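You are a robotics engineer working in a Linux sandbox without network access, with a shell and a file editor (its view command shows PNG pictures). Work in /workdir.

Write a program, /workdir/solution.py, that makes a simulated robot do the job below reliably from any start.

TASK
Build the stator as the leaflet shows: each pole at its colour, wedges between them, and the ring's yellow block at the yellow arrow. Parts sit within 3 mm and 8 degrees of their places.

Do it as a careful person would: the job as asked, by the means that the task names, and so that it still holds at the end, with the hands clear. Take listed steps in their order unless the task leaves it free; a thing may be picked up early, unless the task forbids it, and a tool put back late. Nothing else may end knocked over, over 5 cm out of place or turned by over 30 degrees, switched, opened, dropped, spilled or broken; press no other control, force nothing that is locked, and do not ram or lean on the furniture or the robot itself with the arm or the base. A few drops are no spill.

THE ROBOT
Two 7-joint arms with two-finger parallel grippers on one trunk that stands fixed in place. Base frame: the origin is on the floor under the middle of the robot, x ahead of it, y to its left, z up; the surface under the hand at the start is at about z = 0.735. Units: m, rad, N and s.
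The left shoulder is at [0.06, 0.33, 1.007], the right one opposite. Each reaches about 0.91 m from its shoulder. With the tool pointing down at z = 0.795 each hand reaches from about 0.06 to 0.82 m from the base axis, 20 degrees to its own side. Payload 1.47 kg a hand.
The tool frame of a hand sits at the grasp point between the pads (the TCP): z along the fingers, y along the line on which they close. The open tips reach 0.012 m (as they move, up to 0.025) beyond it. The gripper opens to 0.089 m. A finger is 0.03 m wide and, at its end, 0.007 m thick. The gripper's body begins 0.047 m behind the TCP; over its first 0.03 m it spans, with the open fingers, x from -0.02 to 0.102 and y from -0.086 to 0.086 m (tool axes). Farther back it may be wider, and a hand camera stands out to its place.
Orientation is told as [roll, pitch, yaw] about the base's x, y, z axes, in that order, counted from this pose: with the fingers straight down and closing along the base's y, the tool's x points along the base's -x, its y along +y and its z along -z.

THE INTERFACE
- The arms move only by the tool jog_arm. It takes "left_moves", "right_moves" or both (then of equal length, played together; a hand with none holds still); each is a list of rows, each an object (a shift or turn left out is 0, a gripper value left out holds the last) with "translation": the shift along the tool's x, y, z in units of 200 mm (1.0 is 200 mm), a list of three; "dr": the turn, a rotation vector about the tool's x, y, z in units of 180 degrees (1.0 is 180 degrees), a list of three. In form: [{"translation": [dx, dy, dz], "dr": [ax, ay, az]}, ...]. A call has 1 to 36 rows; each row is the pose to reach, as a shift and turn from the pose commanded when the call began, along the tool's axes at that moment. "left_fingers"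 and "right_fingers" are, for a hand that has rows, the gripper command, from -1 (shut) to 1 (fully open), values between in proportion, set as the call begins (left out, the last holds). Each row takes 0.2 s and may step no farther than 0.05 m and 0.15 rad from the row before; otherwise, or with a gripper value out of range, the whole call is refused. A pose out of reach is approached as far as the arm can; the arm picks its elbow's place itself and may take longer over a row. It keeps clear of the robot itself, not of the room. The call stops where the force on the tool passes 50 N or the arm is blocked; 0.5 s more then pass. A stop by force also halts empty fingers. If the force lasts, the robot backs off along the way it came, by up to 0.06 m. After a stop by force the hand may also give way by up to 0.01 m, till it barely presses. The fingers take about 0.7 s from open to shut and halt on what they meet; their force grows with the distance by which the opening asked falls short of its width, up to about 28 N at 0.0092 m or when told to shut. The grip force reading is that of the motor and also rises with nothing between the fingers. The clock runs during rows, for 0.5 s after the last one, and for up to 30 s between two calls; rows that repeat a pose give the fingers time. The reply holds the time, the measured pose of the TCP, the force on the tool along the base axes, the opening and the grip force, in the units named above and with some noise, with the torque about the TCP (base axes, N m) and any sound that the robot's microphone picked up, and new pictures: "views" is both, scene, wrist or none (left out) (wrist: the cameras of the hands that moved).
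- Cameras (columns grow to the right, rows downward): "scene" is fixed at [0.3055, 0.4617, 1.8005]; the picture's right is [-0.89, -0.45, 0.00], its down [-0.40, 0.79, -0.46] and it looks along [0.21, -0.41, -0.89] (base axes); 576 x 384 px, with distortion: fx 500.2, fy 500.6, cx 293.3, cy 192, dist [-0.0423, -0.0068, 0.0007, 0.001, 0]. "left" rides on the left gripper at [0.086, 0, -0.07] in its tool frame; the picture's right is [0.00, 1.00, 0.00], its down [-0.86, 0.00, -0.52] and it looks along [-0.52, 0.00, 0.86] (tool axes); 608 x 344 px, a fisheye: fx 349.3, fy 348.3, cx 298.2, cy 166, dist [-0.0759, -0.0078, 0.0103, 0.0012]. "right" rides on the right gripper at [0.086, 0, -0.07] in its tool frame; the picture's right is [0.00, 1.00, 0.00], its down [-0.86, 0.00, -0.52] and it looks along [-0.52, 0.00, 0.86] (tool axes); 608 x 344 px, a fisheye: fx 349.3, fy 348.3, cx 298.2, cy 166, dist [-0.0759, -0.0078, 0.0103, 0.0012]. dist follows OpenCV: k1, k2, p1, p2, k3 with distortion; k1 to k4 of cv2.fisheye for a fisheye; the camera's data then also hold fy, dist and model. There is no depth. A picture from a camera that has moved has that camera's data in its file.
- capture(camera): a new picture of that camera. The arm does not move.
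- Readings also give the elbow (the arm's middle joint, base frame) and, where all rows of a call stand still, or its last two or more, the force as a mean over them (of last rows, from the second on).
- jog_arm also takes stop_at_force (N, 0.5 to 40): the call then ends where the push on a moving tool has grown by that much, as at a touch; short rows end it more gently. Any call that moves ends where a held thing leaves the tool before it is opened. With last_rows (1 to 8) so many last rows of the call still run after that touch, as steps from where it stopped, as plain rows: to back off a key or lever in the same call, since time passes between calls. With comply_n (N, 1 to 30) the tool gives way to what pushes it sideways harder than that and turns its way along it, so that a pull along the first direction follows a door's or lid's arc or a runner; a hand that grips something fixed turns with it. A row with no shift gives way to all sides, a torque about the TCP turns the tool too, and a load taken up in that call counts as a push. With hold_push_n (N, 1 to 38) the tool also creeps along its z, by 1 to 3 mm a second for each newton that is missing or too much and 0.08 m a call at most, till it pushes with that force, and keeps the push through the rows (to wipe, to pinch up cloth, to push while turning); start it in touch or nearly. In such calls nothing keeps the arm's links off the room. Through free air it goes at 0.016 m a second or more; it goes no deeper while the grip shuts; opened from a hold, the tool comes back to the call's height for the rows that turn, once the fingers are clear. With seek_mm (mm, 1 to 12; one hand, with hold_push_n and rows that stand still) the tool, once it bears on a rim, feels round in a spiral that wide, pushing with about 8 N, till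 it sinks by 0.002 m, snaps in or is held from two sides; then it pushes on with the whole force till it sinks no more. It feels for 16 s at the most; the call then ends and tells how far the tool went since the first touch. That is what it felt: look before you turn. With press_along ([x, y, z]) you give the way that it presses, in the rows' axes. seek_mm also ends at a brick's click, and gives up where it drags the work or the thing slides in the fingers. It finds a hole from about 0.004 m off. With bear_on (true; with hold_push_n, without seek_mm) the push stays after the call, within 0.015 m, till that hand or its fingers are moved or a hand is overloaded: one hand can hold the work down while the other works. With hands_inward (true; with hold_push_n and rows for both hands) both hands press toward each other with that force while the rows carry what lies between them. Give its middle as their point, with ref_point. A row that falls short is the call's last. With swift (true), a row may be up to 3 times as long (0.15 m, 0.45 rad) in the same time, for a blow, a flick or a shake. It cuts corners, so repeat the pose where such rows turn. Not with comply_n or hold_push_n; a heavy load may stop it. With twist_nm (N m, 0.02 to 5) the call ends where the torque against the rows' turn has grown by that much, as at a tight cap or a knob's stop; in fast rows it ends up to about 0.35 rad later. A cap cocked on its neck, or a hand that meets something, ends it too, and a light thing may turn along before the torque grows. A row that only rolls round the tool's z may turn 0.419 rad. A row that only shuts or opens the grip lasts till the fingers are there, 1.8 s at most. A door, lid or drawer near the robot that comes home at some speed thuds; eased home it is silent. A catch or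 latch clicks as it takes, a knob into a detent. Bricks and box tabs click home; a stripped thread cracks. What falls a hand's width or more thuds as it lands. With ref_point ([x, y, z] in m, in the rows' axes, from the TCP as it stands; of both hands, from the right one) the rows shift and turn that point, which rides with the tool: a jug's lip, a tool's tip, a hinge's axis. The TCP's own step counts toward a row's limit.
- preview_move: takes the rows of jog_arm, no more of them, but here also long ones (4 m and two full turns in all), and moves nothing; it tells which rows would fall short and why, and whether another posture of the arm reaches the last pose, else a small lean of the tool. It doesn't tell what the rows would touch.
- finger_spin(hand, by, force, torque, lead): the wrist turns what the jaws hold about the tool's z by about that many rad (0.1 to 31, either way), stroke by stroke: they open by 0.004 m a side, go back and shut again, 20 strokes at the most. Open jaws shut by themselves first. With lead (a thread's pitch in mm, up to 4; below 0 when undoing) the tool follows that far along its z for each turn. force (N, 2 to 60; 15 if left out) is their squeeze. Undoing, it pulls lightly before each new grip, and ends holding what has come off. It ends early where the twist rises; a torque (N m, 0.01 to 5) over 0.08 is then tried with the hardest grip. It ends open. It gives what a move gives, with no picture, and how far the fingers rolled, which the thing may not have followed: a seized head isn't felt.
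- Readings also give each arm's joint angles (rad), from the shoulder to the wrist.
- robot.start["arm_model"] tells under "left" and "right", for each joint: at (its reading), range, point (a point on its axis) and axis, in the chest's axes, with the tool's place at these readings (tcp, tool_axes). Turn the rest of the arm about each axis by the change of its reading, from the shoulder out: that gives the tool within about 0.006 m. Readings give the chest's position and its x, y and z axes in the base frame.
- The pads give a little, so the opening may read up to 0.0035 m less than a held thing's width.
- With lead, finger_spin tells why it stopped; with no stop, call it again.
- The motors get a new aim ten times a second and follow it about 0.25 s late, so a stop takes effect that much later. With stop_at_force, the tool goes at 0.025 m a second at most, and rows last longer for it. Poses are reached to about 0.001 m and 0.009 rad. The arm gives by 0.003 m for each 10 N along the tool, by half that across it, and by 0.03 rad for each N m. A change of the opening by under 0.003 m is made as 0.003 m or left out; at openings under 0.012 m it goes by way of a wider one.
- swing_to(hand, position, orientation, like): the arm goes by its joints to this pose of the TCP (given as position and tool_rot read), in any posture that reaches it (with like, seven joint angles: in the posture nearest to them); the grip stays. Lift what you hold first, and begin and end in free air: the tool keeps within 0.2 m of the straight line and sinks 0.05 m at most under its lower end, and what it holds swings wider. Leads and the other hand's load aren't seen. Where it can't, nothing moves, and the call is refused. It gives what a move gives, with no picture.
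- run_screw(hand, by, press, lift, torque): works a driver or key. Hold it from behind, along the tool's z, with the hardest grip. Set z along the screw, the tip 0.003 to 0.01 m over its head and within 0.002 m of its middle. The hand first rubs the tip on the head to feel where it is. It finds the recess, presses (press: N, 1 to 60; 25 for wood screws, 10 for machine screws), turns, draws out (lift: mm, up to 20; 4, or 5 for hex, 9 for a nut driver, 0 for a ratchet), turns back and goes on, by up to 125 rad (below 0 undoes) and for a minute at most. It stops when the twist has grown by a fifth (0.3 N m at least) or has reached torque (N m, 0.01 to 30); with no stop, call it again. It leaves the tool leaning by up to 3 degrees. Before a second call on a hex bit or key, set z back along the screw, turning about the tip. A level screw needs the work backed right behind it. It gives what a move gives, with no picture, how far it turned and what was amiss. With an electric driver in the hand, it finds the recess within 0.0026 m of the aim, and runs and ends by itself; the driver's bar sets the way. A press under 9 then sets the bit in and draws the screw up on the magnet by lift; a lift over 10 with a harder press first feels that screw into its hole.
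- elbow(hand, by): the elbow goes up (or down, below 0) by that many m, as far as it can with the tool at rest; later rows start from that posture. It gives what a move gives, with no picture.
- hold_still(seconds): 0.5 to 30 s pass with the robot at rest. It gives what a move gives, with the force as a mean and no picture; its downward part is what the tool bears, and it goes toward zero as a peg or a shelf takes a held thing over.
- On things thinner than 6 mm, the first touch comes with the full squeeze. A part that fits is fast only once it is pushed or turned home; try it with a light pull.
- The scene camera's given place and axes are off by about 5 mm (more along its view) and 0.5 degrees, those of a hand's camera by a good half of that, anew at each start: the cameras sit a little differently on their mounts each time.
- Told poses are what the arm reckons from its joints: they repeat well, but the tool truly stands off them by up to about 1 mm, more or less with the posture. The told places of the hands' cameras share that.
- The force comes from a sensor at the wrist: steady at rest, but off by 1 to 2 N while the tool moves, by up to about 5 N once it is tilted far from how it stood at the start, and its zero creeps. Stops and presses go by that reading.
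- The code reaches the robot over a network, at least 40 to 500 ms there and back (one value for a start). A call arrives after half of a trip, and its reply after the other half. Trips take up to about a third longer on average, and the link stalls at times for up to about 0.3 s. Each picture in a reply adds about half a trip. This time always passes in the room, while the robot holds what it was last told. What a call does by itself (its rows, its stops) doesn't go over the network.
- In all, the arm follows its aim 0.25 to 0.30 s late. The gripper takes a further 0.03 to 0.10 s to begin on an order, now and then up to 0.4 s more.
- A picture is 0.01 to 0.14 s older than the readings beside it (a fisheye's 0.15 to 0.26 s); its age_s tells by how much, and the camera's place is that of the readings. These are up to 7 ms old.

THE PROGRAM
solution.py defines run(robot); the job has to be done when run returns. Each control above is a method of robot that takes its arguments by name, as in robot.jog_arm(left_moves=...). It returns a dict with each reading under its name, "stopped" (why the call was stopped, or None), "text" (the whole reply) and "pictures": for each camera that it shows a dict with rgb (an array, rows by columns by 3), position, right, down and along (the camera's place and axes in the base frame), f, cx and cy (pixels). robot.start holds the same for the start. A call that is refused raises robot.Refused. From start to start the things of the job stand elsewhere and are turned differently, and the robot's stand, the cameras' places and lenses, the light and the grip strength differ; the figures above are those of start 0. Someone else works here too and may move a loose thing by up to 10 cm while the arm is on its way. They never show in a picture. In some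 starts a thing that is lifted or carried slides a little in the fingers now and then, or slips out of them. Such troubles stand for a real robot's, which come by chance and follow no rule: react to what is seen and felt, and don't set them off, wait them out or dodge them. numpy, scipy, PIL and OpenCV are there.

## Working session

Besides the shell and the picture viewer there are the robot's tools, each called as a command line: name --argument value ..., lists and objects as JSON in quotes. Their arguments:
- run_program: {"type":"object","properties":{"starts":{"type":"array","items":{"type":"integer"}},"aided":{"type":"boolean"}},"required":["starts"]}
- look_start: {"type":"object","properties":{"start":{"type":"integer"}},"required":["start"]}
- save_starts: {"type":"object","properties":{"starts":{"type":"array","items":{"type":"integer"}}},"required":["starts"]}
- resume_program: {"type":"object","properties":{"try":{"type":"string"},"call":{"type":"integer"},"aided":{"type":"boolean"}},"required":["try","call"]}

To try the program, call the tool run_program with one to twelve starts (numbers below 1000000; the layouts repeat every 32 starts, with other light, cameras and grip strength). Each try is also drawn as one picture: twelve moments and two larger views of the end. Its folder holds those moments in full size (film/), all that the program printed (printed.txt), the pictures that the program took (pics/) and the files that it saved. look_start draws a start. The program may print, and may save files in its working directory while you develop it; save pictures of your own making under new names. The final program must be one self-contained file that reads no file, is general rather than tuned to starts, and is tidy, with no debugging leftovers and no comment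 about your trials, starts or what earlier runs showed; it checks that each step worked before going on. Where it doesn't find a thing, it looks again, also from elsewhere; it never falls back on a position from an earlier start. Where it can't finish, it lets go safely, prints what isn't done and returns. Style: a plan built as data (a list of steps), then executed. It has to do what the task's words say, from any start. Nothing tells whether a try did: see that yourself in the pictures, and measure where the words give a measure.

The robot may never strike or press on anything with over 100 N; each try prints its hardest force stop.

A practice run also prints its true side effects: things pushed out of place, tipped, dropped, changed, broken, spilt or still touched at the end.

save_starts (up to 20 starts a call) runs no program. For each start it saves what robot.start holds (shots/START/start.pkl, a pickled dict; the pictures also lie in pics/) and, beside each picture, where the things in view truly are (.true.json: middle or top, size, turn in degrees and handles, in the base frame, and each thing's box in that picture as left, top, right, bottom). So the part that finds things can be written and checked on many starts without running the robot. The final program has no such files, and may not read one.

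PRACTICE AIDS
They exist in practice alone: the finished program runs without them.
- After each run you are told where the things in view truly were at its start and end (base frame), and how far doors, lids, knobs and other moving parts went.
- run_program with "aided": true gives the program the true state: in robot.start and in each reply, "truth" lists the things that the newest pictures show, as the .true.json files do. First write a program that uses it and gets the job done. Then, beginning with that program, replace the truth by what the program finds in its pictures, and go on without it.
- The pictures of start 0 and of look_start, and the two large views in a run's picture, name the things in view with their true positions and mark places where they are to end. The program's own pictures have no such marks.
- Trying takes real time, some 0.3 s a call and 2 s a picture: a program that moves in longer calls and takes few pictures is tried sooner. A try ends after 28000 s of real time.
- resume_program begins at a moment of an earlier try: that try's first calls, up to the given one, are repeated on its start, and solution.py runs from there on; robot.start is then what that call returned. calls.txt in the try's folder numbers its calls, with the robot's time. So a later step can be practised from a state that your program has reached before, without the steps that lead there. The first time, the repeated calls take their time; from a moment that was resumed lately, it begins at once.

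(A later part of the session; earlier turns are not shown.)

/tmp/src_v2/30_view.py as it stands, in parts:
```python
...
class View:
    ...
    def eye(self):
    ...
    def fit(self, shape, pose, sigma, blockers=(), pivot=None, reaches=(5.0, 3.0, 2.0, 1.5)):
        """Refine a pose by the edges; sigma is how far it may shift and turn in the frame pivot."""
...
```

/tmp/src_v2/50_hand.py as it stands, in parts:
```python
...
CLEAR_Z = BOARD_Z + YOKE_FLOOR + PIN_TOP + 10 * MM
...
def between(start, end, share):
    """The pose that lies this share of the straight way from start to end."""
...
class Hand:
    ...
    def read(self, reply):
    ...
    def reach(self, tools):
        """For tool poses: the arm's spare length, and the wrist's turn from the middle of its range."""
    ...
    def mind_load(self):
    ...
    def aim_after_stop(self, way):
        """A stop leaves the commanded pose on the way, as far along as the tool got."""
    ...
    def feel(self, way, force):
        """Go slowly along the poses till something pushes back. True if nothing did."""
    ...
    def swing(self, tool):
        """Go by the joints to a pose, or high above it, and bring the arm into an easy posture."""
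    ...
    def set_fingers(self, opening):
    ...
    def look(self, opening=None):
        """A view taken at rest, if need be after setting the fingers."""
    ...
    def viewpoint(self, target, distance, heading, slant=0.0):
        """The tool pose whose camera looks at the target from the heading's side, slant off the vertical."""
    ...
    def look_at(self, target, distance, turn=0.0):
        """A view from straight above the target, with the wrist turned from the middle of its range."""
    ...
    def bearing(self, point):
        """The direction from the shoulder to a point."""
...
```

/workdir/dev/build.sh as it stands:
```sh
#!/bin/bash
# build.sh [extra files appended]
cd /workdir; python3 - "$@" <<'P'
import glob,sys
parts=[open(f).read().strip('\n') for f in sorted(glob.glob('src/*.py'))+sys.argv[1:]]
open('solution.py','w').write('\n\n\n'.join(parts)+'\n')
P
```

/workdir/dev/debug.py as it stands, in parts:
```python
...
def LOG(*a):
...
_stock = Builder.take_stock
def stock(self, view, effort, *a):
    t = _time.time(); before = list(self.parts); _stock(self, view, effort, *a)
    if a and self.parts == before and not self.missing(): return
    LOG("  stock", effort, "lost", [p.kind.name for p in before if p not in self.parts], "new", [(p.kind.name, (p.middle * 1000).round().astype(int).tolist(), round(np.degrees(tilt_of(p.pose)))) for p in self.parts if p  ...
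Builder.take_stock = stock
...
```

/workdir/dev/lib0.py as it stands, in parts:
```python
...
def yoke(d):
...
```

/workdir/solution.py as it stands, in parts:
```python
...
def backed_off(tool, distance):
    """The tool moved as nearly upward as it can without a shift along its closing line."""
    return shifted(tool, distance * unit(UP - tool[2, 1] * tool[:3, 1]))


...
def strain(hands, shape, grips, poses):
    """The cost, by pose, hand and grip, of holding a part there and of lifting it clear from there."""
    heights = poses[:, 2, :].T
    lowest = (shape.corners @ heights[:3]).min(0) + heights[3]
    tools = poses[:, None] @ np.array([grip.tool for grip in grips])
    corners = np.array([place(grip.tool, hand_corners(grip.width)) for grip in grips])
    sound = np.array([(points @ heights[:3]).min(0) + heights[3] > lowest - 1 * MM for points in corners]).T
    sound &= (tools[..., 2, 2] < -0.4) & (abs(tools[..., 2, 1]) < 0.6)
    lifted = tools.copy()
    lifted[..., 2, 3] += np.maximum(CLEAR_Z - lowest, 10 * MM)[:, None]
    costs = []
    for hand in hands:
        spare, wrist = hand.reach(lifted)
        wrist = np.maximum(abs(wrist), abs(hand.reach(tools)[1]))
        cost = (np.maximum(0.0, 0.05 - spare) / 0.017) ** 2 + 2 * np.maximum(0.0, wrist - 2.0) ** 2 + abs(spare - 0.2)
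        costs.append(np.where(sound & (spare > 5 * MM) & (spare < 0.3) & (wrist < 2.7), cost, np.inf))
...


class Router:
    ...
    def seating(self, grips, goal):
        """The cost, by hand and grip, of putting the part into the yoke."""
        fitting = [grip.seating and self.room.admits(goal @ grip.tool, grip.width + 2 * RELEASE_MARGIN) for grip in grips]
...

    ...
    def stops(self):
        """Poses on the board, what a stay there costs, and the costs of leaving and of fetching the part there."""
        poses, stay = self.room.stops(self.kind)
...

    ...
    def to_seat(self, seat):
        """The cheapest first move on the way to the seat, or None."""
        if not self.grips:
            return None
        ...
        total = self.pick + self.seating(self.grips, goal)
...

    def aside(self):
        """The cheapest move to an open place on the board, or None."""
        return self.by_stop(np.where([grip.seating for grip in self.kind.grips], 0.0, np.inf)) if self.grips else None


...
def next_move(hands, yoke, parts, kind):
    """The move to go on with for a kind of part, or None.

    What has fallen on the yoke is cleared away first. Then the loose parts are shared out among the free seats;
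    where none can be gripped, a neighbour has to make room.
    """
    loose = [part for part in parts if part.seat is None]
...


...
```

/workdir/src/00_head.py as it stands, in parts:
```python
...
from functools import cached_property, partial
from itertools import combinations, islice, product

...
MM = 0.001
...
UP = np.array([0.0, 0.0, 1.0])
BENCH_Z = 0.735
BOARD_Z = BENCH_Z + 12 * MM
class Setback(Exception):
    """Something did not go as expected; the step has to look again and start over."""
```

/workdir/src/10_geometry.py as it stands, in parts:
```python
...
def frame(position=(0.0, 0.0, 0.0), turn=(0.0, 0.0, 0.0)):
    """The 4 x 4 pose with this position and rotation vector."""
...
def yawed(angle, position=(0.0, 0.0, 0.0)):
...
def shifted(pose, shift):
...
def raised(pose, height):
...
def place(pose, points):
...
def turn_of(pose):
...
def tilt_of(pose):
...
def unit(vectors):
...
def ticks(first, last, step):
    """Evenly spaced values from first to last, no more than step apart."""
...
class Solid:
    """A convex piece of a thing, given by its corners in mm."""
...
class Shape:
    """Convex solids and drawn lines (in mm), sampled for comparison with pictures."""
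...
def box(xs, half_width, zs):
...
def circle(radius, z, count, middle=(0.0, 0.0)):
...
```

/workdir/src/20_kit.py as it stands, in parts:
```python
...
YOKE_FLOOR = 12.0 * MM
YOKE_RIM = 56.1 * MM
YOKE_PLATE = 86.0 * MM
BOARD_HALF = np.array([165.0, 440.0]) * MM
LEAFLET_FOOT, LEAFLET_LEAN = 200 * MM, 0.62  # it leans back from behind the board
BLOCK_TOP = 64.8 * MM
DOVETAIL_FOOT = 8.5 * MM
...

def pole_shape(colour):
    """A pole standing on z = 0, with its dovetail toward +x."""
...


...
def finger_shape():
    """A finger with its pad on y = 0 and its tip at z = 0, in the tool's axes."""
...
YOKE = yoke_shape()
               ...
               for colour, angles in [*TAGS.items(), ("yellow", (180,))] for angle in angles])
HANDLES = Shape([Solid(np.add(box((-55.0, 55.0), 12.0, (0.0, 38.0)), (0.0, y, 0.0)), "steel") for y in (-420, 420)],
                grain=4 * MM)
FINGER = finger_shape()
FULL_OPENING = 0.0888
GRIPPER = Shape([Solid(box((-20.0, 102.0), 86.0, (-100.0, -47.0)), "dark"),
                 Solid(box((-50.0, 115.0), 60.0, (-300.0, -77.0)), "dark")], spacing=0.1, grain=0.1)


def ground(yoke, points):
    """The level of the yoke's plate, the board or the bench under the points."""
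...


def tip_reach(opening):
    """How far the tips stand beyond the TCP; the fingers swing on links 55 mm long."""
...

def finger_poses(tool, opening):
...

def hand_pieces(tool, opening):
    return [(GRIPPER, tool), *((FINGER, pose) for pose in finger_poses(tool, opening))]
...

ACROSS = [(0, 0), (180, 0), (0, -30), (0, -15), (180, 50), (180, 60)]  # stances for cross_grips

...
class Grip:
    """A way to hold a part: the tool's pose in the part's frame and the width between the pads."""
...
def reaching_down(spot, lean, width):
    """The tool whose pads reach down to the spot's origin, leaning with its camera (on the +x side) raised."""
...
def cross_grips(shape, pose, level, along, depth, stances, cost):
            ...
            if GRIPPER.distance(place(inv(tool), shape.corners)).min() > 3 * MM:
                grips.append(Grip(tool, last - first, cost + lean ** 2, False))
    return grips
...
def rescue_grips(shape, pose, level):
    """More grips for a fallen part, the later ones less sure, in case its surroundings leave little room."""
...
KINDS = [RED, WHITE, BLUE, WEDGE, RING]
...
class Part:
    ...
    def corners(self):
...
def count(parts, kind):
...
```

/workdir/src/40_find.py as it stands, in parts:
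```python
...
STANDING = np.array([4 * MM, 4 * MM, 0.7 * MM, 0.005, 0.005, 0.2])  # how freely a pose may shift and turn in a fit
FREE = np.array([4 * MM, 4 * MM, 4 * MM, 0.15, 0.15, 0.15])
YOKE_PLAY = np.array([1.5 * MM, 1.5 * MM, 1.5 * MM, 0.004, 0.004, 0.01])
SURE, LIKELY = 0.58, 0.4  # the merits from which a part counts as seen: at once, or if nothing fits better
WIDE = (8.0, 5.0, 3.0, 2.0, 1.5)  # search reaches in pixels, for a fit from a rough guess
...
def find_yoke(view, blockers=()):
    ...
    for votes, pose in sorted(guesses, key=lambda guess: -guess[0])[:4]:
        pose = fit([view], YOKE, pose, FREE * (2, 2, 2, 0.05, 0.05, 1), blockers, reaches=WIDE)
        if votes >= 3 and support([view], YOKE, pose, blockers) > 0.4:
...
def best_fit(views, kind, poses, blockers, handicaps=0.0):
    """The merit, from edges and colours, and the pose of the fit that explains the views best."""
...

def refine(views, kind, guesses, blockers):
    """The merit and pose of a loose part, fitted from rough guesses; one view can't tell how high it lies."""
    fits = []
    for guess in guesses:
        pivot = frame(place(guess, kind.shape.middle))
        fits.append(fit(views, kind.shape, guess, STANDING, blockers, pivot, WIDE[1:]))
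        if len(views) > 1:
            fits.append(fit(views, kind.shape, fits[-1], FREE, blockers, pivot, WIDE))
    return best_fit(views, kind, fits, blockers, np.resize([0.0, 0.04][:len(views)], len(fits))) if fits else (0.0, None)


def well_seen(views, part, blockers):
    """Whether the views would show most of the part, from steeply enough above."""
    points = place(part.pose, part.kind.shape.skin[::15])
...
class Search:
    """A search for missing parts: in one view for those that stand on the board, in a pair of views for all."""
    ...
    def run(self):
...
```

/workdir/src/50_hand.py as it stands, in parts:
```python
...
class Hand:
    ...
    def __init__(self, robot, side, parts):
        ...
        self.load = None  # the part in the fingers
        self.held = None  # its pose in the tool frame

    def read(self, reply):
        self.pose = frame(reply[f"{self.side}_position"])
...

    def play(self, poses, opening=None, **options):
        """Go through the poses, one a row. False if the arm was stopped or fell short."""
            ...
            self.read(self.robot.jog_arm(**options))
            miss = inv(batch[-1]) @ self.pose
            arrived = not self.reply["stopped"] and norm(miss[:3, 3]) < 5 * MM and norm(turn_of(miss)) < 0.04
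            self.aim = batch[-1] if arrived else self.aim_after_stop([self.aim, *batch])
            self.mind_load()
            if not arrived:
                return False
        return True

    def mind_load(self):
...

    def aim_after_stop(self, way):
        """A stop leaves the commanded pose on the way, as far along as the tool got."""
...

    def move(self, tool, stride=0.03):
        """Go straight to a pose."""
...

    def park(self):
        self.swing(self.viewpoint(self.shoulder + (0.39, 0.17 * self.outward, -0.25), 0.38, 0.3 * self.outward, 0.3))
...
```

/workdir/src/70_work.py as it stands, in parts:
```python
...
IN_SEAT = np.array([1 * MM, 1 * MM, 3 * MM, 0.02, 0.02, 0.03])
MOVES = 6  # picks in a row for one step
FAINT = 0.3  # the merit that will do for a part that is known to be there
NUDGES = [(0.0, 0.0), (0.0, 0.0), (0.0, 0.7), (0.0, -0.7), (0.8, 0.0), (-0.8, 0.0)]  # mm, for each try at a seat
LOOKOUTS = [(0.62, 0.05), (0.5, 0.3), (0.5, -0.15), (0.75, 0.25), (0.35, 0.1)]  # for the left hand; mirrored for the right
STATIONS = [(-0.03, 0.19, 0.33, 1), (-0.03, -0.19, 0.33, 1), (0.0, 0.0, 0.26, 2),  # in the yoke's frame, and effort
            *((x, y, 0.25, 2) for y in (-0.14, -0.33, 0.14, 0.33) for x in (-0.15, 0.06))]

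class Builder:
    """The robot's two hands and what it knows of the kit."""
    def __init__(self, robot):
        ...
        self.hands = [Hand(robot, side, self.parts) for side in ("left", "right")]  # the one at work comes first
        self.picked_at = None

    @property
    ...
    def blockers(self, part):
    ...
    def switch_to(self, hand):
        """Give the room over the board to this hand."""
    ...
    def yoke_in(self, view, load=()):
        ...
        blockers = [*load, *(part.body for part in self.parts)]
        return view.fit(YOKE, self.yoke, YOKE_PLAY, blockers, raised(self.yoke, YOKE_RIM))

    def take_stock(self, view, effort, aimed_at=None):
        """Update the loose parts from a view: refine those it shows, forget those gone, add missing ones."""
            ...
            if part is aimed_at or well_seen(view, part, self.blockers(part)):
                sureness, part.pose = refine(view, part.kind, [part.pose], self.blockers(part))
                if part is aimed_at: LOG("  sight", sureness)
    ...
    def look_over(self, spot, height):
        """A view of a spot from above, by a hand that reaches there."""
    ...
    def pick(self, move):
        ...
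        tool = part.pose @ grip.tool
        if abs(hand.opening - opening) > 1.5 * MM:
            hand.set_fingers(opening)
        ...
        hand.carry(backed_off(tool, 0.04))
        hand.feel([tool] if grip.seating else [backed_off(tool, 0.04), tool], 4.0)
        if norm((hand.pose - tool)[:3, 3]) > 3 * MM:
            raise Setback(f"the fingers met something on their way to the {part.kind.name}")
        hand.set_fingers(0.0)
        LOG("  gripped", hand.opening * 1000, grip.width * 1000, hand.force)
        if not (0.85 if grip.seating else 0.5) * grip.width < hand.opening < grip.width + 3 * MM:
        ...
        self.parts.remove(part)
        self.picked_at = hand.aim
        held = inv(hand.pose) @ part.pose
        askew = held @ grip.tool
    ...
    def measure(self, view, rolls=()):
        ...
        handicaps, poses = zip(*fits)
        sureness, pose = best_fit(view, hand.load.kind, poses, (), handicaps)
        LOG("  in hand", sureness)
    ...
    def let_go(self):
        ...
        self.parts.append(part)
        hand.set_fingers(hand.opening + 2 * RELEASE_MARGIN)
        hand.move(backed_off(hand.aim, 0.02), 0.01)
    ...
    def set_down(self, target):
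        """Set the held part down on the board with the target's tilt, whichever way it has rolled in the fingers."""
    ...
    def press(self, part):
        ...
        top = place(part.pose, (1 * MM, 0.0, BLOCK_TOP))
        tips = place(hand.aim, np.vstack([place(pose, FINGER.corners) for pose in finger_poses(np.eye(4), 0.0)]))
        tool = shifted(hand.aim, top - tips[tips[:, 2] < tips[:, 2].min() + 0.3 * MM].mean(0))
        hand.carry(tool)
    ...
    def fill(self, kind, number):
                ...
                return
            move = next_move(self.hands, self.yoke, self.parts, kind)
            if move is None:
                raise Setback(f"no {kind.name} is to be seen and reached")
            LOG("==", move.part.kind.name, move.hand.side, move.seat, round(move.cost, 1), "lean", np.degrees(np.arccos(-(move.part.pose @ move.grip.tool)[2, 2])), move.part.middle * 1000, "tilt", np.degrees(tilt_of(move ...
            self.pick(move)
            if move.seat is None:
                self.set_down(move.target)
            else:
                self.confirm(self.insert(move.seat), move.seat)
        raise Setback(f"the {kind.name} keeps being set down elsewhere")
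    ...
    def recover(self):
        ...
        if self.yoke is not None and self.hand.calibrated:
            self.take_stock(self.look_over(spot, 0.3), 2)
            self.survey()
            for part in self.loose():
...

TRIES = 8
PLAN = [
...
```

View /workdir/view/a.png

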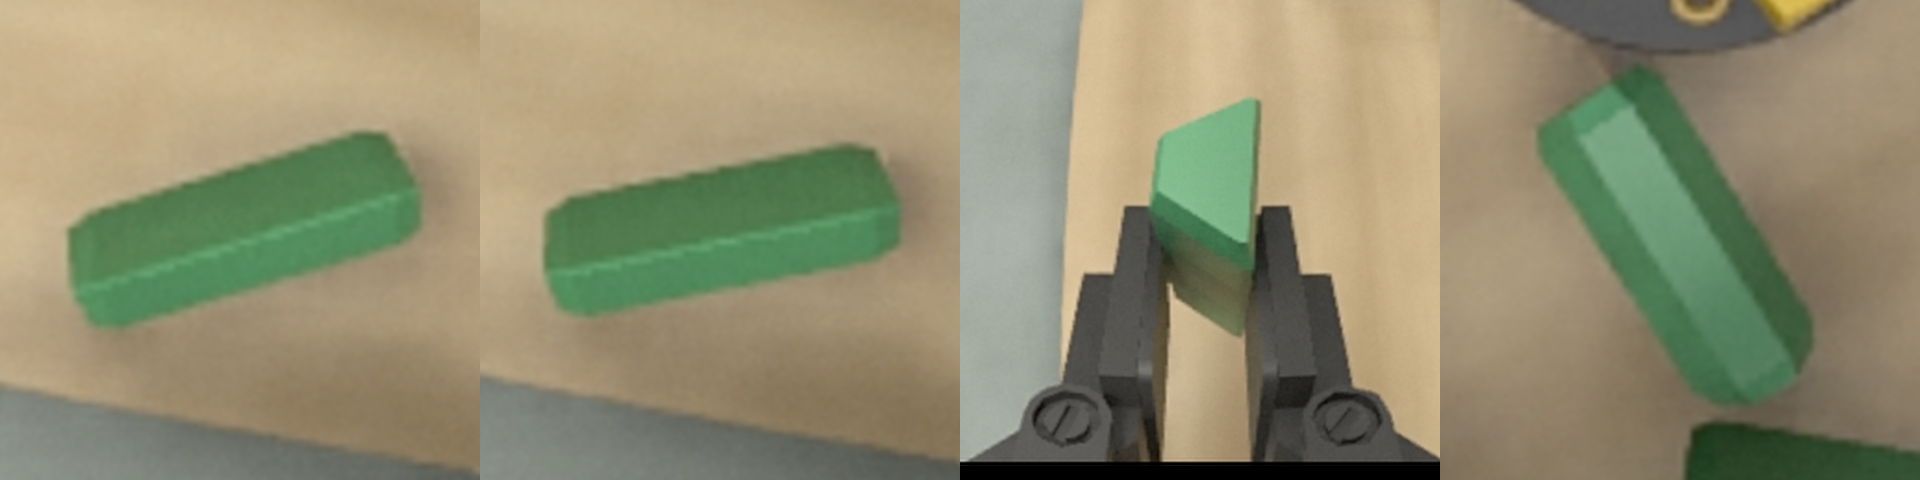

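```bash
cd /workdir && python3 - <<'P'
p='src/20_kit.py'; s=open(p).read()
s=s.replace('''YOKE_PLATE = 86.0 * MM
BOARD_HALF = np.array([165.0, 440.0]) * MM
LEAFLET_FOOT, LEAFLET_LEAN = 200 * MM, 0.62  # it leans back from behind the board
''','''BOARD_HALF = np.array([165.0, 440.0]) * MM
LEAFLET_FOOT = 193 * MM
''')
s=s.replace('''def pole_shape(colour):''','''def fixture_shape():
    """In the yoke's frame: the bore's floor, the board with its handles and rails, and the leaflet behind it."""
    pieces = [circle(62.0, 0.0, 12).tolist() + circle(62.0, YOKE_FLOOR / MM, 12).tolist(),
              box((-165.0, 165.0), 440.0, (-12.0, 0.0)),
              *(np.add(box((-55.0, 55.0), 12.0, (0.0, 38.0)), (0.0, y, 0.0)) for y in (-420.0, 420.0)),
              *(np.add(box((22.0, 118.0), 4.0, (0.0, 10.0)), (0.0, y, 0.0)) for y in (-255.0, -175.0)),
              box((LEAFLET_FOOT / MM,), 600.0, (-12.0,)) + box((350.0,), 600.0, (-12.0, 240.0))]
    return Shape([Solid(corners, "dark") for corners in pieces], spacing=1.0, grain=1.0)


def pole_shape(colour):''')
i=s.index('HANDLES = '); j=s.index('FINGER = finger_shape()')
s=s[:i]+'FIXTURES = fixture_shape()\n'+s[j:]
s=s.replace('''"dark")], spacing=0.1, grain=0.1)''','''"dark")], spacing=12 * MM, grain=20 * MM)''')
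i=s.index('def ground('); j=s.index('def tip_reach')
s=s[:i]+s[j:]
i=s.index('def hand_pieces('); j=s.index('ACROSS = ')
s=s[:i]+'''def finger_points(opening, points=FINGER.corners):
    """Points of a finger as they lie on both fingers, in the tool frame."""
    return np.vstack([place(pose, points) for pose in finger_poses(np.eye(4), opening)])


def hand_corners(opening):
    return np.vstack([GRIPPER.corners, finger_points(opening)])


'''+s[j:]
s=s.replace('''                grips.append(Grip(tool, last - first, cost + lean ** 2, False))''','''                taper = (np.ptp(y) - (last - first)) / MM  # a part that widens below the tips is squeezed out
                grips.append(Grip(tool, last - first, cost + lean ** 2 + taper, False))''')
open(p,'w').write(s)
P
cat > src/60_route.py <<'P'
# ---------------------------------------------------------------- choosing hands and grips

JAW_GAPS = {6 * MM: 0.0, 3.5 * MM: 0.3, 2 * MM: 3.0}  # between pad and part as the fingers come down, and their costs
RELEASE_GAP = 3 * MM
DETOUR = 6.0  # the cost of setting a part down on the way
DEAD_END = 100.0  # the cost of leaving it where no way onward is known
EXTENT = np.array([0.35, 0.6])  # half the size of a height map, whose cells are 1 mm wide
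FINGER_SKIN, GRIPPER_SKIN = [np.vstack([shape.edge, shape.skin]) for shape in (FINGER, GRIPPER)]


@dataclass
class Move:
    """One pick and place: to the seat with this index, or to a pose on the board. Shut fingers drag the part."""
    cost: float
    hand: Hand
    part: Part
    grip: Grip
    opening: float
    target: np.ndarray
    seat: int | None = None


def backed_off(tool, distance):
    """The tool moved as nearly upward as it can without a shift along its closing line."""
    return shifted(tool, distance * unit(UP - tool[2, 1] * tool[:3, 1]))


def cells(points):
    """The index into a height map for points in the yoke's frame."""
    return tuple(np.rint((np.clip(points[..., axis], -half, half) + half) / MM).astype(int)
                 for axis, half in enumerate(EXTENT))


def stamped(heights, bodies):
    """The height map, raised to the tops of (shape, pose) pairs in the yoke's frame."""
    heights = heights.copy()
    for solid, pose in [(solid, pose) for shape, pose in bodies for solid in shape.solids]:
        window = tuple(slice(index.min(), index.max() + 1) for index in cells(place(pose, solid.corners)))
        x, y = np.mgrid[window] * MM - EXTENT[:, None, None]
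        a, b, c, d = (solid.planes @ inv(pose)).T[..., None, None]
        c = np.where(abs(c) < 1e-6, 1e-6, c)
        z = -(a * x + b * y + d) / c
        top, bottom = np.where(c > 0, z, np.inf).min(0), np.where(c < 0, z, -np.inf).max(0)
        heights[window] = np.maximum(heights[window], np.where(top >= bottom, top, -np.inf))
    return heights


BARE = stamped(np.full(np.add(cells(EXTENT), 1), BENCH_Z - BOARD_Z, np.float32),
               [(FIXTURES, np.eye(4)), (YOKE, np.eye(4))])


class Room:
    """What the hands have to keep clear of, as a map of its heights."""

    def __init__(self, yoke, parts):
        self.yoke, self.local = yoke, inv(yoke)
        self.heights = stamped(BARE, [(part.kind.shape, self.local @ part.pose) for part in parts])
        self.fine, self.coarse = [cv2.dilate(self.heights, np.ones((size, size), np.uint8)) for size in (3, 15)]

    def level(self, point):
        return self.yoke[2, 3] + self.heights[cells(place(self.local, point))]

    def clearance(self, points, level):
        """How far points lie from the nearest thing that rises above the level."""
        low = (self.heights < level - self.yoke[2, 3]).astype(np.uint8)
        return MM * cv2.distanceTransform(low, cv2.DIST_L2, 5)[cells(place(self.local, points))]

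    def admits(self, tools, opening, roomy=False):
        """Whether the hand can come down to tool poses; if roomy, with some room to spare."""
        def clear(points, heights, margin):
            local = self.local @ tools
            spots = points @ np.swapaxes(local[..., :3, :3], -1, -2) + local[..., None, :3, 3]
            return np.all(spots[..., 2] > heights[cells(spots)] + margin, axis=-1)

        fingers = finger_points(opening, FINGER_SKIN[::12] if roomy else FINGER_SKIN)
        return clear(fingers, self.coarse if roomy else self.fine, 0.5 * MM) & clear(GRIPPER_SKIN, self.coarse, 5 * MM)

    def stops(self, kind):
        """Poses at which a part could be set down on the board, and what a stay there costs."""
        rests = [rest for rest in kind.rests if place(rest, kind.shape.corners)[:, 2].min() < 1 * MM]
        spots = place(self.yoke, list(product(ticks(-0.11, 0.11, 0.045), ticks(-0.34, 0.34, 0.045), [0.0])))
        poses, costs = [], []
        for spot, room in zip(spots, self.clearance(spots, self.yoke[2, 3] + 1 * MM) - kind.shape.radius):
            for rest, yaw in product(rests, np.radians(range(0, 360, 30))) if room > 0.0 else ():
                poses.append(yawed(yaw, spot) @ shifted(rest, place(rest, kind.shape.middle) * (-1, -1, 0)))
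                costs.append(DETOUR + 40.0 * max(0.0, 0.06 - room))
        return np.array(poses).reshape(-1, 4, 4), np.array(costs)


def strain(hands, shape, grips, poses):
    """The cost, by pose, hand and grip, of holding a part there and of lifting it clear from there."""
    heights = poses[:, 2, :].T
    lowest = (shape.corners @ heights[:3]).min(0) + heights[3]
    tools = poses[:, None] @ np.array([grip.tool for grip in grips])
    lifted = tools.copy()
    lifted[..., 2, 3] += np.maximum(CLEAR_Z - lowest, 10 * MM)[:, None]
    sound = (tools[..., 2, 2] < -0.4) & (abs(tools[..., 2, 1]) < 0.6)
    costs = []
    for hand in hands:
        spare, wrist = hand.reach(lifted)
        wrist = np.maximum(abs(wrist), abs(hand.reach(tools)[1]))
        cost = (np.maximum(0.0, 0.05 - spare) / 0.017) ** 2 + 2 * np.maximum(0.0, wrist - 2.0) ** 2 + abs(spare - 0.2)
        costs.append(np.where(sound & (spare > 5 * MM) & (spare < 0.3) & (wrist < 2.7), cost, np.inf))
    return np.stack(costs, axis=1) + [grip.cost for grip in grips] + 4 * tools[:, None, :, 2, 1] ** 2


class Router:
    """The ways in which one loose part can be brought on; the first of the hands is the one at work."""

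    def __init__(self, hands, yoke, parts, part):
        self.hands, self.part, self.kind = hands, part, part.kind
        self.room = Room(yoke, [other for other in parts if other is not part])
        part.pose = min((part.pose @ twin for twin in self.kind.twins), key=lambda pose: pose[:3, 2] @ (1.0, 0.0, -3.0))
        self.lowest = part.corners[:, 2].min()
        grips = self.kind.grips
        if tilt_of(part.pose) > 0.3:
            level = self.room.level(part.middle)
            grips = grips + rescue_grips(self.kind.shape, part.pose, level if self.lowest < level + 4 * MM else self.lowest)
        costs = np.array([self.first_costs(grips, gap) + extra for gap, extra in JAW_GAPS.items()])
        best = [index for index in np.argsort(costs.min(axis=(0, 1)))[:30] if np.isfinite(costs[..., index]).any()]
        self.grips, self.pick = [grips[index] for index in best], costs.min(0)[:, best]
        self.gaps = np.array(list(JAW_GAPS))[costs.min(1).argmin(0)[best]]

    def costs(self, grips, poses, gap, roomy=False):
        """The cost, by pose, hand and grip, of holding the part where the fingers have this gap to open in."""
        costs = strain(self.hands, self.kind.shape, grips, poses)
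        for index, grip in enumerate(grips):
            worth = np.flatnonzero(np.isfinite(costs[..., index]).any(1))
            costs[worth[~self.room.admits(poses[worth] @ grip.tool, grip.width + 2 * gap, roomy)], :, index] = np.inf
        return costs

    def first_costs(self, grips, gap):
        """The cost, by hand and grip, of taking hold where the part is; what was tried before costs more."""
        tried = [[hand.tries(self.part.pose @ grip.tool) for grip in grips] for hand in self.hands]
        return self.costs(grips, self.part.pose[None], gap)[0] + 2.0 * np.array(tried) + [[0.0], [1.0]]

    def move(self, cost, hand, grip, target, seat=None):
        opening = self.grips[grip].width + 2 * self.gaps[grip]
        return Move(cost, self.hands[hand], self.part, self.grips[grip], opening, target, seat)

    def seating(self, grips, goal):
        """The cost, by hand and grip, of putting the part into the yoke."""
        return np.where([grip.seating for grip in grips], self.costs(grips, goal[None], RELEASE_GAP)[0], np.inf)

    @cached_property
    def stops(self):
        """Poses on the board, what a stay there costs, and the costs of leaving and of fetching the part there."""
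        poses, stay = self.room.stops(self.kind)
        return poses, stay, *(self.costs(grips, poses, max(JAW_GAPS), True) for grips in (self.grips, self.kind.grips))

    def by_stop(self, put):
        """The best move to a stop, or None; put is the cost of the last leg of the way on from there."""
        poses, stay, leave, fetch = self.stops
        if not np.isfinite(leave).any():
            return None
        onward = stay + (fetch + put).min(axis=(1, 2))
        for _ in range(2):
            again = (fetch + onward[:, None, None]).min(0)
            onward = np.minimum(onward, stay + (fetch + again).min(axis=(1, 2)))
        total = self.pick + leave + np.minimum(onward, stay + DEAD_END)[:, None, None]
        stop, hand, grip = np.unravel_index(total.argmin(), total.shape)
        return self.move(total.min(), hand, grip, poses[stop]) if np.isfinite(total.min()) else None

    def to_seat(self, seat):
        """The cheapest first move on the way to the seat, or None."""
        if not self.grips:
            return None
        goal = self.room.yoke @ raised(self.kind.seats[seat], self.kind.release)
        total = self.pick + self.seating(self.grips, goal)
        moves = [self.move(total.min(), *np.unravel_index(total.argmin(), total.shape), goal, seat)]
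        if total.min() > DETOUR:
            moves.append(self.by_stop(self.seating(self.kind.grips, goal)))
        return min((move for move in moves if move and move.cost < DEAD_END), key=lambda move: move.cost, default=None)

    def aside(self):
        """The cheapest move to an open place on the board, or None."""
        return self.by_stop(np.where([grip.seating for grip in self.kind.grips], 0.0, np.inf)) if self.grips else None

    def drag(self):
        """The move that draws the part toward open ground with the fingertips on its back, or None."""
        part = self.part
        skin = place(part.pose, self.kind.shape.skin)
        back = skin[np.argmax(skin[:, 2] - 0.3 * norm((skin - part.middle)[:, :2], axis=1))]
        grips = [Grip(inv(part.pose) @ reaching_down(yawed(heading, back), lean, 0.0), 0.0, lean ** 2, False)
                 for heading in np.radians(range(0, 360, 30)) for lean in np.radians([0, 20, 40])]
        costs = self.first_costs(grips, 0.0)
        hand, grip = np.unravel_index(costs.argmin(), costs.shape)
        shifts = circle(0.025, 0.0, 16)
        room = np.minimum(self.room.clearance(skin + shifts[:, None], self.lowest + 4 * MM), 0.03).mean(1)
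        shift = shifts[np.argmax(room + 0.05 * shifts @ unit(self.hands[hand].shoulder - part.middle))]
        move = Move(costs.min(), self.hands[hand], part, grips[grip], 0.0, shifted(part.pose, shift))
        return move if np.isfinite(move.cost) else None


def free_seats(parts, kind):
    return sorted(set(range(len(kind.seats))) - {part.seat for part in parts if part.kind is kind})


def next_move(hands, yoke, parts, kind, favourite):
    """The move to go on with for a kind of part, or None.

    What has fallen on the yoke comes first. The parts are shared out among the free seats; where none can be
    gripped, a neighbour has to make room, or else one is dragged into the open.
    """
    loose = [part for part in parts if part.seat is None]
    strays = [part for part in loose if norm((part.middle - yoke[:3, 3])[:2]) < 80 * MM]
    routers = [Router(hands, yoke, parts, part) for part in strays or loose if strays or part.kind is kind]
    if len(strays) < 2 and all(router.kind is kind for router in routers):
        options = [[router.to_seat(seat) for seat in free_seats(parts, kind)] for router in routers] or [[]]
        pairs = zip(*linear_sum_assignment([[move.cost if move else DEAD_END for move in row] for row in options]))
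        if moves := [options[row][column] for row, column in pairs if options[row][column]]:
            return min(moves, key=lambda move: move.cost - (move.part is favourite))
    gaps = {part: min((norm(part.middle - router.part.middle) for router in routers), default=1.0) for part in loose}
    in_the_way = [part for part in sorted(loose, key=gaps.get) if part in strays or 0.0 < gaps[part] < 0.08]
    moves = chain((Router(hands, yoke, parts, part).aside() for part in in_the_way), map(Router.drag, routers))
    return next(filter(None, moves), None)
P
python3 - <<'P'
p='/workdir/src/00_head.py'; s=open(p).read()
s=s.replace('import combinations','import chain, combinations'); open(p,'w').write(s)

p='/workdir/src/50_hand.py'; s=open(p).read()
s=s.replace('''        self.held = None  # its pose in the tool frame
''','''        self.held = None  # its pose in the tool frame
        self.visited = []  # the tool poses at which it has gone for a part
''')
s=s.replace('''    def play(self, poses''','''    def tries(self, tool):
        """How often the hand has gone for a part at about this pose."""
        return sum(norm((pose - tool)[:3, 3]) < 6 * MM and norm((pose - tool)[:3, :3]) < 0.2 for pose in self.visited)

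    def play(self, poses''')
s=s.replace('''            miss = inv(batch[-1]) @ self.pose
            arrived = not self.reply["stopped"] and norm(miss[:3, 3]) < 5 * MM and norm(turn_of(miss)) < 0.04
            self.aim = batch[-1] if arrived else self.aim_after_stop([self.aim, *batch])
            self.mind_load()
            if not arrived:
                return False
        return True
''','''            aim = self.nearest_on([self.aim, *batch]) if self.reply["stopped"] else batch[-1]
            self.aim = aim if self.is_at(aim, 2.5 * MM, 0.025) else self.pose
            self.mind_load()
            if self.reply["stopped"] or not self.is_at(batch[-1], 8 * MM, 0.05):
                return False
        return True

    def is_at(self, tool, distance, angle):
        miss = inv(tool) @ self.pose
        return norm(miss[:3, 3]) < distance and norm(turn_of(miss)) < angle
''')
i=s.index('    def aim_after_stop'); j=s.index('    def move(self')
s=s[:i]+'''    def nearest_on(self, way):
        """The pose on the way that the tool has got to; a stop leaves the commanded pose there."""
        poses = [between(a, b, share) for a, b in zip(way, way[1:])
                 for share in ticks(0, 1, 0.2 * MM / (norm(a[:3, 3] - b[:3, 3]) + 0.2 * MM))]
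        return min(poses, key=lambda pose: norm(pose[:3, 3] - self.pose[:3, 3]))

'''+s[j:]
s=s.replace('''    def park(self):''','''    def look_twice(self, target):
        """Two close views of the target from above, side by side."""
        self.swing(self.viewpoint(target, 0.26, self.bearing(target)))
        middle, views = self.aim, []
        for side in (-1, 1):
            self.move(shifted(middle, 0.04 * side * middle[:3, 1]))
            views.append(self.look(FULL_OPENING))
        return views

    def park(self):''')
open(p,'w').write(s)

p='/workdir/src/70_work.py'; s=open(p).read()
s=s.replace('RELEASE_MARGIN','RELEASE_GAP').replace('view.fit(','fit([view], ').replace('best_fit(view,','best_fit([view],').replace('sureness','merit')
s=s.replace('''MOVES = 6  # picks in a row for one step
''','''MOVES = 6  # picks in a row for one step
SIGHTS = 6  # close looks in a row for one pick
''')
i=s.index('STATIONS = '); j=s.index('class Builder')
s=s[:i]+'''OVERVIEWS = [(-0.03, 0.19, 0.0), (-0.03, -0.19, 0.0)]  # in the yoke's frame
STATIONS = [(0.0, 0.0, 0.0), *((x, y, 0.0) for y in (-0.14, -0.36, 0.14, 0.36) for x in (-0.15, 0.08))]


'''+s[j:]
s=s.replace("        self.picked_at = None\n","")
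s=s.replace("        self.picked_at = hand.aim\n","").replace("self.picked_at","hand.visited[-1]")
i=s.index('    def take_stock'); j=s.index('        if abs(hand.opening - opening) > 1.5')
s=s[:i]+'''    def take_stock(self, views, aimed_at=None):
        """Update the loose parts from a view or a pair: refine those shown, forget those gone, add missing ones."""
        for part in self.loose():
            if part is aimed_at or well_seen(views, part, self.blockers(part)):
                before = part.corners
                merit, part.pose = refine(views, part.kind, [part.pose], self.blockers(part))
                if part is aimed_at or merit < SURE: LOG("  sight" if part is aimed_at else "  weak", merit)
                if merit < (LIKELY if len(views) > 1 or abs(part.corners - before).max() < 3 * MM else SURE):
                    self.parts.remove(part)
        Search(views, self.yoke, self.parts).run()

    def missing(self):
        return [kind for kind in KINDS if count(self.parts, kind) < len(kind.seats)]

    def hand_for(self, spot):
        """The working hand, after a change of hands if the spot is too far for it."""
        if norm((spot - self.hand.shoulder)[:2]) > max(0.72, norm((spot - self.hands[1].shoulder)[:2])):
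            self.switch_to(self.hands[1])
        return self.hand

    def inspect(self, spot, aimed_at=None):
        self.take_stock(self.hand.look_twice(np.array([*spot[:2], BOARD_Z])), aimed_at)

    def survey(self):
        """Look over the board, then closely at what may be a missing part, then everywhere, till all are found."""
        views = []
        for spot in place(self.yoke, OVERVIEWS):
            if self.missing():
                views.append(self.hand_for(spot).look_at(spot, 0.33))
                self.take_stock(views[-1:])
        leads = [spot for view in views for spot in Search([view], self.yoke, self.parts).leads()]
        for spot in [*leads, *place(self.yoke, STATIONS)]:
            if self.missing():
                self.hand_for(spot)
                self.inspect(spot)

    # ---- picking up and setting down

    def sight(self, move):
        """Bring the hand over the part and see where it is now."""
        hand, part, tool = move.hand, move.part, move.part.pose @ move.grip.tool
        self.switch_to(hand)
        standing = tilt_of(part.pose) < 0.2 and move.grip.seating
        if standing:
            hand.swing(tool)
            self.take_stock([hand.look(move.opening)], part)
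        if not standing or part not in self.parts:
            self.inspect(part.middle, part)
        if part not in self.parts:
            self.survey()

    def choose(self, kind):
        """The next move for a kind of part, planned after a close look from the hand that is to make it."""
        sighted = None
        for _ in range(SIGHTS):
            move = next_move(self.hands, self.yoke, self.parts, kind, sighted)
            if move is None:
                self.parts[:] = [part for part in self.parts if part.kind is not kind or part.seat is not None]
                break
            if move.part is sighted and move.hand is self.hand:
                return move
            self.sight(move)
            sighted = move.part
        raise Setback(f"no {kind.name} is to be seen and reached")

    def approach(self, move):
        """Bring the fingers down to the part by feel."""
        hand, tool, opening = move.hand, move.part.pose @ move.grip.tool, move.opening
        hand.visited.append(tool)
'''+s[j:]
i=s.index('        hand.feel([tool] if grip.seating'); j=s.index('        hand.set_fingers(0.0)\n        LOG("  gripped"')
s=s[:i]+'''        hand.feel([tool] if move.grip.seating else [backed_off(tool, 0.04), tool], 4.0)
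        if not hand.is_at(tool, 3 * MM, 0.05):
            raise Setback(f"the fingers met something on their way to the {move.part.kind.name}")

    def drag(self, move):
        """Draw a part along with the shut fingers pressing lightly on it."""
        hand = move.hand
        self.approach(move)
        hand.feel([raised(hand.aim, -4 * MM)], 2.0)
        hand.move(raised(hand.aim, -2 * MM))
        LOG("  dragging", hand.force, (move.target - move.part.pose)[:3, 3] / MM)
        hand.feel([shifted(hand.aim, (move.target - move.part.pose)[:3, 3])], 12.0)
        LOG("  dragged", hand.force, hand.reply["stopped"])
        self.inspect(move.part.middle, move.part)

    def pick(self, move):
        hand, part, grip = move.hand, move.part, move.grip
        self.approach(move)
'''+s[j:]
s=s.replace('''        tips = place(hand.aim, np.vstack([place(pose, FINGER.corners) for pose in finger_poses(np.eye(4), 0.0)]))
''','''        tips = place(hand.aim, finger_points(0.0))
''')
i=s.index('            move = next_move(self.hands, self.yoke, self.parts, kind)\n'); j=s.index('            LOG("=="')
s=s[:i]+'            move = self.choose(kind)\n'+s[j:]
s=s.replace('''            self.pick(move)
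            if move.seat is None:
                self.set_down(move.target)
            else:
                self.confirm''','''            if not move.opening:
                self.drag(move)
            elif move.seat is None:
                self.pick(move)
                self.set_down(move.target)
            else:
                self.pick(move)
                self.confirm''')
s=s.replace('''            self.take_stock(self.look_over(spot, 0.3), 2)
''','''            self.hand_for(spot)
            self.inspect(spot)
''')
s=s.replace('TRIES = 8','TRIES = 10')
s=s.replace('"gripcost", move.grip.cost,','"gripcost", move.grip.cost, "gap", (move.opening - move.grip.width) * 500,')
open(p,'w').write(s)

p='/workdir/src/40_find.py'; s=open(p).read()
s=s.replace('''FREE = np.array([4 * MM''','''LEVEL = np.array([4 * MM, 4 * MM, 4 * MM, 0.005, 0.005, 0.2])
FREE = np.array([4 * MM''')
s=s.replace("SURE, LIKELY = 0.58, 0.4  # the merits from which a part counts as seen: at once, or if nothing fits better","SURE, LIKELY = 0.58, 0.45  # the merits from which a part counts as seen: at once, or with more to go by")
i=s.index('def refine('); j=s.index('def well_seen')
s=s[:i]+'''def refine(views, kind, guesses, blockers):
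    """The merit and pose of a loose part, fitted from rough guesses. One view can't tell its height or tilt."""
    fits, handicaps = [], []
    for pose in guesses:
        pivot = frame(place(pose, kind.shape.middle))
        for sigma in (LEVEL, FREE) if len(views) > 1 else (STANDING,):
            pose = fit(views, kind.shape, pose, sigma, blockers, pivot, WIDE if sigma is FREE else WIDE[1:])
            fits.append(pose)
            handicaps.append(0.04 * (sigma is FREE))
    return best_fit(views, kind, fits, blockers, np.array(handicaps)) if fits else (0.0, None)


'''+s[j:]
open(p,'w').write(s)

p='/workdir/dev/debug.py'; s=open(p).read()
s=s.replace('def stock(self, view, effort, *a):','def stock(self, views, *a):').replace('_stock(self, view, effort, *a)','_stock(self, views, *a)').replace('"  stock", effort,','"  stock", len(views),').replace('"missing", self.missing()','"missing", [k.name for k in self.missing()]')
open(p,'w').write(s)
P
cat dev/t5.py
```

```text
exec(open('/workdir/dev/load.py').read())
import json,sys
for s in map(int,sys.argv[1:] or range(32)):
    class R: start=pickle.load(open(f'shots/{s}/start.pkl','rb'))
    things={}
    for f in glob.glob(f'shots/{s}/pics/*.true.json'):
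        for t in json.load(open(f))['things']: things[t['name'],tuple(t['centre'])]=t
    yoke,parts=truth_parts(things.values())
    if len(parts)<13: print(s,'only',len(parts))
    if yoke is None: yoke=frame([p for p in parts if p.kind is RING][0].pose[:3,3]-(0.07,-0.215,0.01))
    hands=[Hand(R,x,parts) for x in('left','right')]; out=[]; t=time.time()
    for kind in [RED,RED,WHITE,WHITE,BLUE,BLUE]+[WEDGE]*6+[RING]:
        for k in range(3):
            m=next_move(hands,yoke,parts,kind)
            if m is None: out.append('NONE'); break
            hands.sort(key=lambda h:h is not m.hand)
            sp=min(m.hand.reach(raised(p@m.grip.tool,CLEAR_Z-p[2,3]))[0] for p in (m.part.pose,m.target))
            out.append(f"{m.hand.side[0]}{np.degrees(np.arccos(-m.grip.tool[2,2])):.0f}"+(f"({sp/MM:.0f})" if sp<.025 else '')+('*' if m.seat is None else ''))
            m.part.seat=m.seat; m.part.pose=m.target if m.seat is None else yoke@kind.seats[m.seat]
            if m.seat is not None: break
    print(s,yoke[:2,3].round(2),' '.join(out),round(time.time()-t))
```

```bash
cd /workdir && export OMP_NUM_THREADS=1; sed -i 's/m=next_move(hands,yoke,parts,kind)/m=next_move(hands,yoke,parts,kind,None)/' dev/t5.py; (python3 dev/t5.py 0 6 16 18 > /tmp/a.txt 2>&1 &  python3 dev/t5.py 1 23 29 30 > /tmp/b.txt 2>&1; wait); cat /tmp/a.txt /tmp/b.txt; for s in 102 114 119 125 126; do echo $s $(grep '^==' runs/013_start$s/log.txt | python3 -c "
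import sys,re
print(' '.join(re.search(r'(left|right)',l)[0][0]+str(round(float(re.search(r'lean (\S+)',l)[1])))+('*' if 'None' in l else '') for l in sys.stdin))"); done
```

```text
0 [0.6  0.05] l0 l10 l0 l0 l0 l0 l0 l0 l20 l0 l20 l30 l30 1
6 [ 0.7 -0.1] r20 l40 l30 l20* r30 r40 r30 r0 r0 r20 r20 r30 r40(23) r0 4
16 [ 0.7  -0.05] l20 l40(22) l20 l30 l20 l0* l30 l30 r0 r20 r20 r20 r40(17) r10 15
18 [ 0.7  -0.05] l30 l30 l40 l10* l30 l20 l30 l30 r0 r20 r20 r20 r40(16) r10 14
1 [0.65 0.  ] l0 l20 l20 l10 l0 l20 l20 l20 r0 r0 r20 r30 r0 3
23 [ 0.65 -0.1 ] l20 r40 r30 l20 l10 l0* l30 l30 r0 r0 r0 r0 r20 r0 6
29 [ 0.7  -0.05] l30 l30 l20 l30 l20 l30 l30 r0 r20 r20 r20 r40(16) r10 14
30 [ 0.7  -0.05] l40 l40(22) l30 l10* l30 l20 l0* l30 l30 r0 r20 r20 r20 r40(16) r10 15
102 r20 l40 l30 l20* r30 r30 l20 r0 r0 r20 r20 r30 r40 r40 r40 r0
114 r20 l30 l40 l10* l30 l20 l30 l30 r0 r20 r20 r0 r0 r40 r10
119 r0 r40 l20 l40 l10 l0* r10 r0 r0 r0 r0 r30 r30 r0
125 r20 l30 l20 l30 l10 l30 l30 r0 r20 r20 r30 r40 r10
126 r10 l40 l30 l10* l30 l10 l0* r30 r0 r20 r20 r20 r30 r40 r40 r30* r30* l30 l30 r10
```

```bash
cd /workdir && dev/build.sh dev/debug.py dev/stress.py && python3 -c "
import ast,builtins,sys
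src=open('solution.py').read(); t=ast.parse(src)
" && cat > dev/undefined.py <<'P'
# names used but never bound, and top-level names never used
import ast,builtins,sys
t=ast.parse(open('/workdir/solution.py').read()); bound=set(dir(builtins)); used=set(); attrs=set()
for n in ast.walk(t):
    if isinstance(n,ast.Name): (used if isinstance(n.ctx,ast.Load) else bound).add(n.id)
    elif isinstance(n,(ast.FunctionDef,ast.ClassDef)): bound.add(n.name)
    elif isinstance(n,ast.arg): bound.add(n.arg)
    elif isinstance(n,ast.alias): bound.add(n.asname or n.name)
    elif isinstance(n,ast.ExceptHandler) and n.name: bound.add(n.name)
    elif isinstance(n,ast.Attribute) and isinstance(n.ctx,ast.Load): attrs.add(n.attr)
print('undefined',sorted(used-bound)); print('unused',sorted(bound-used-attrs-set(dir(builtins))))
P
python3 dev/undefined.py
```

```text
undefined []
unused ['DOVETAIL_FOOT', '_']
```

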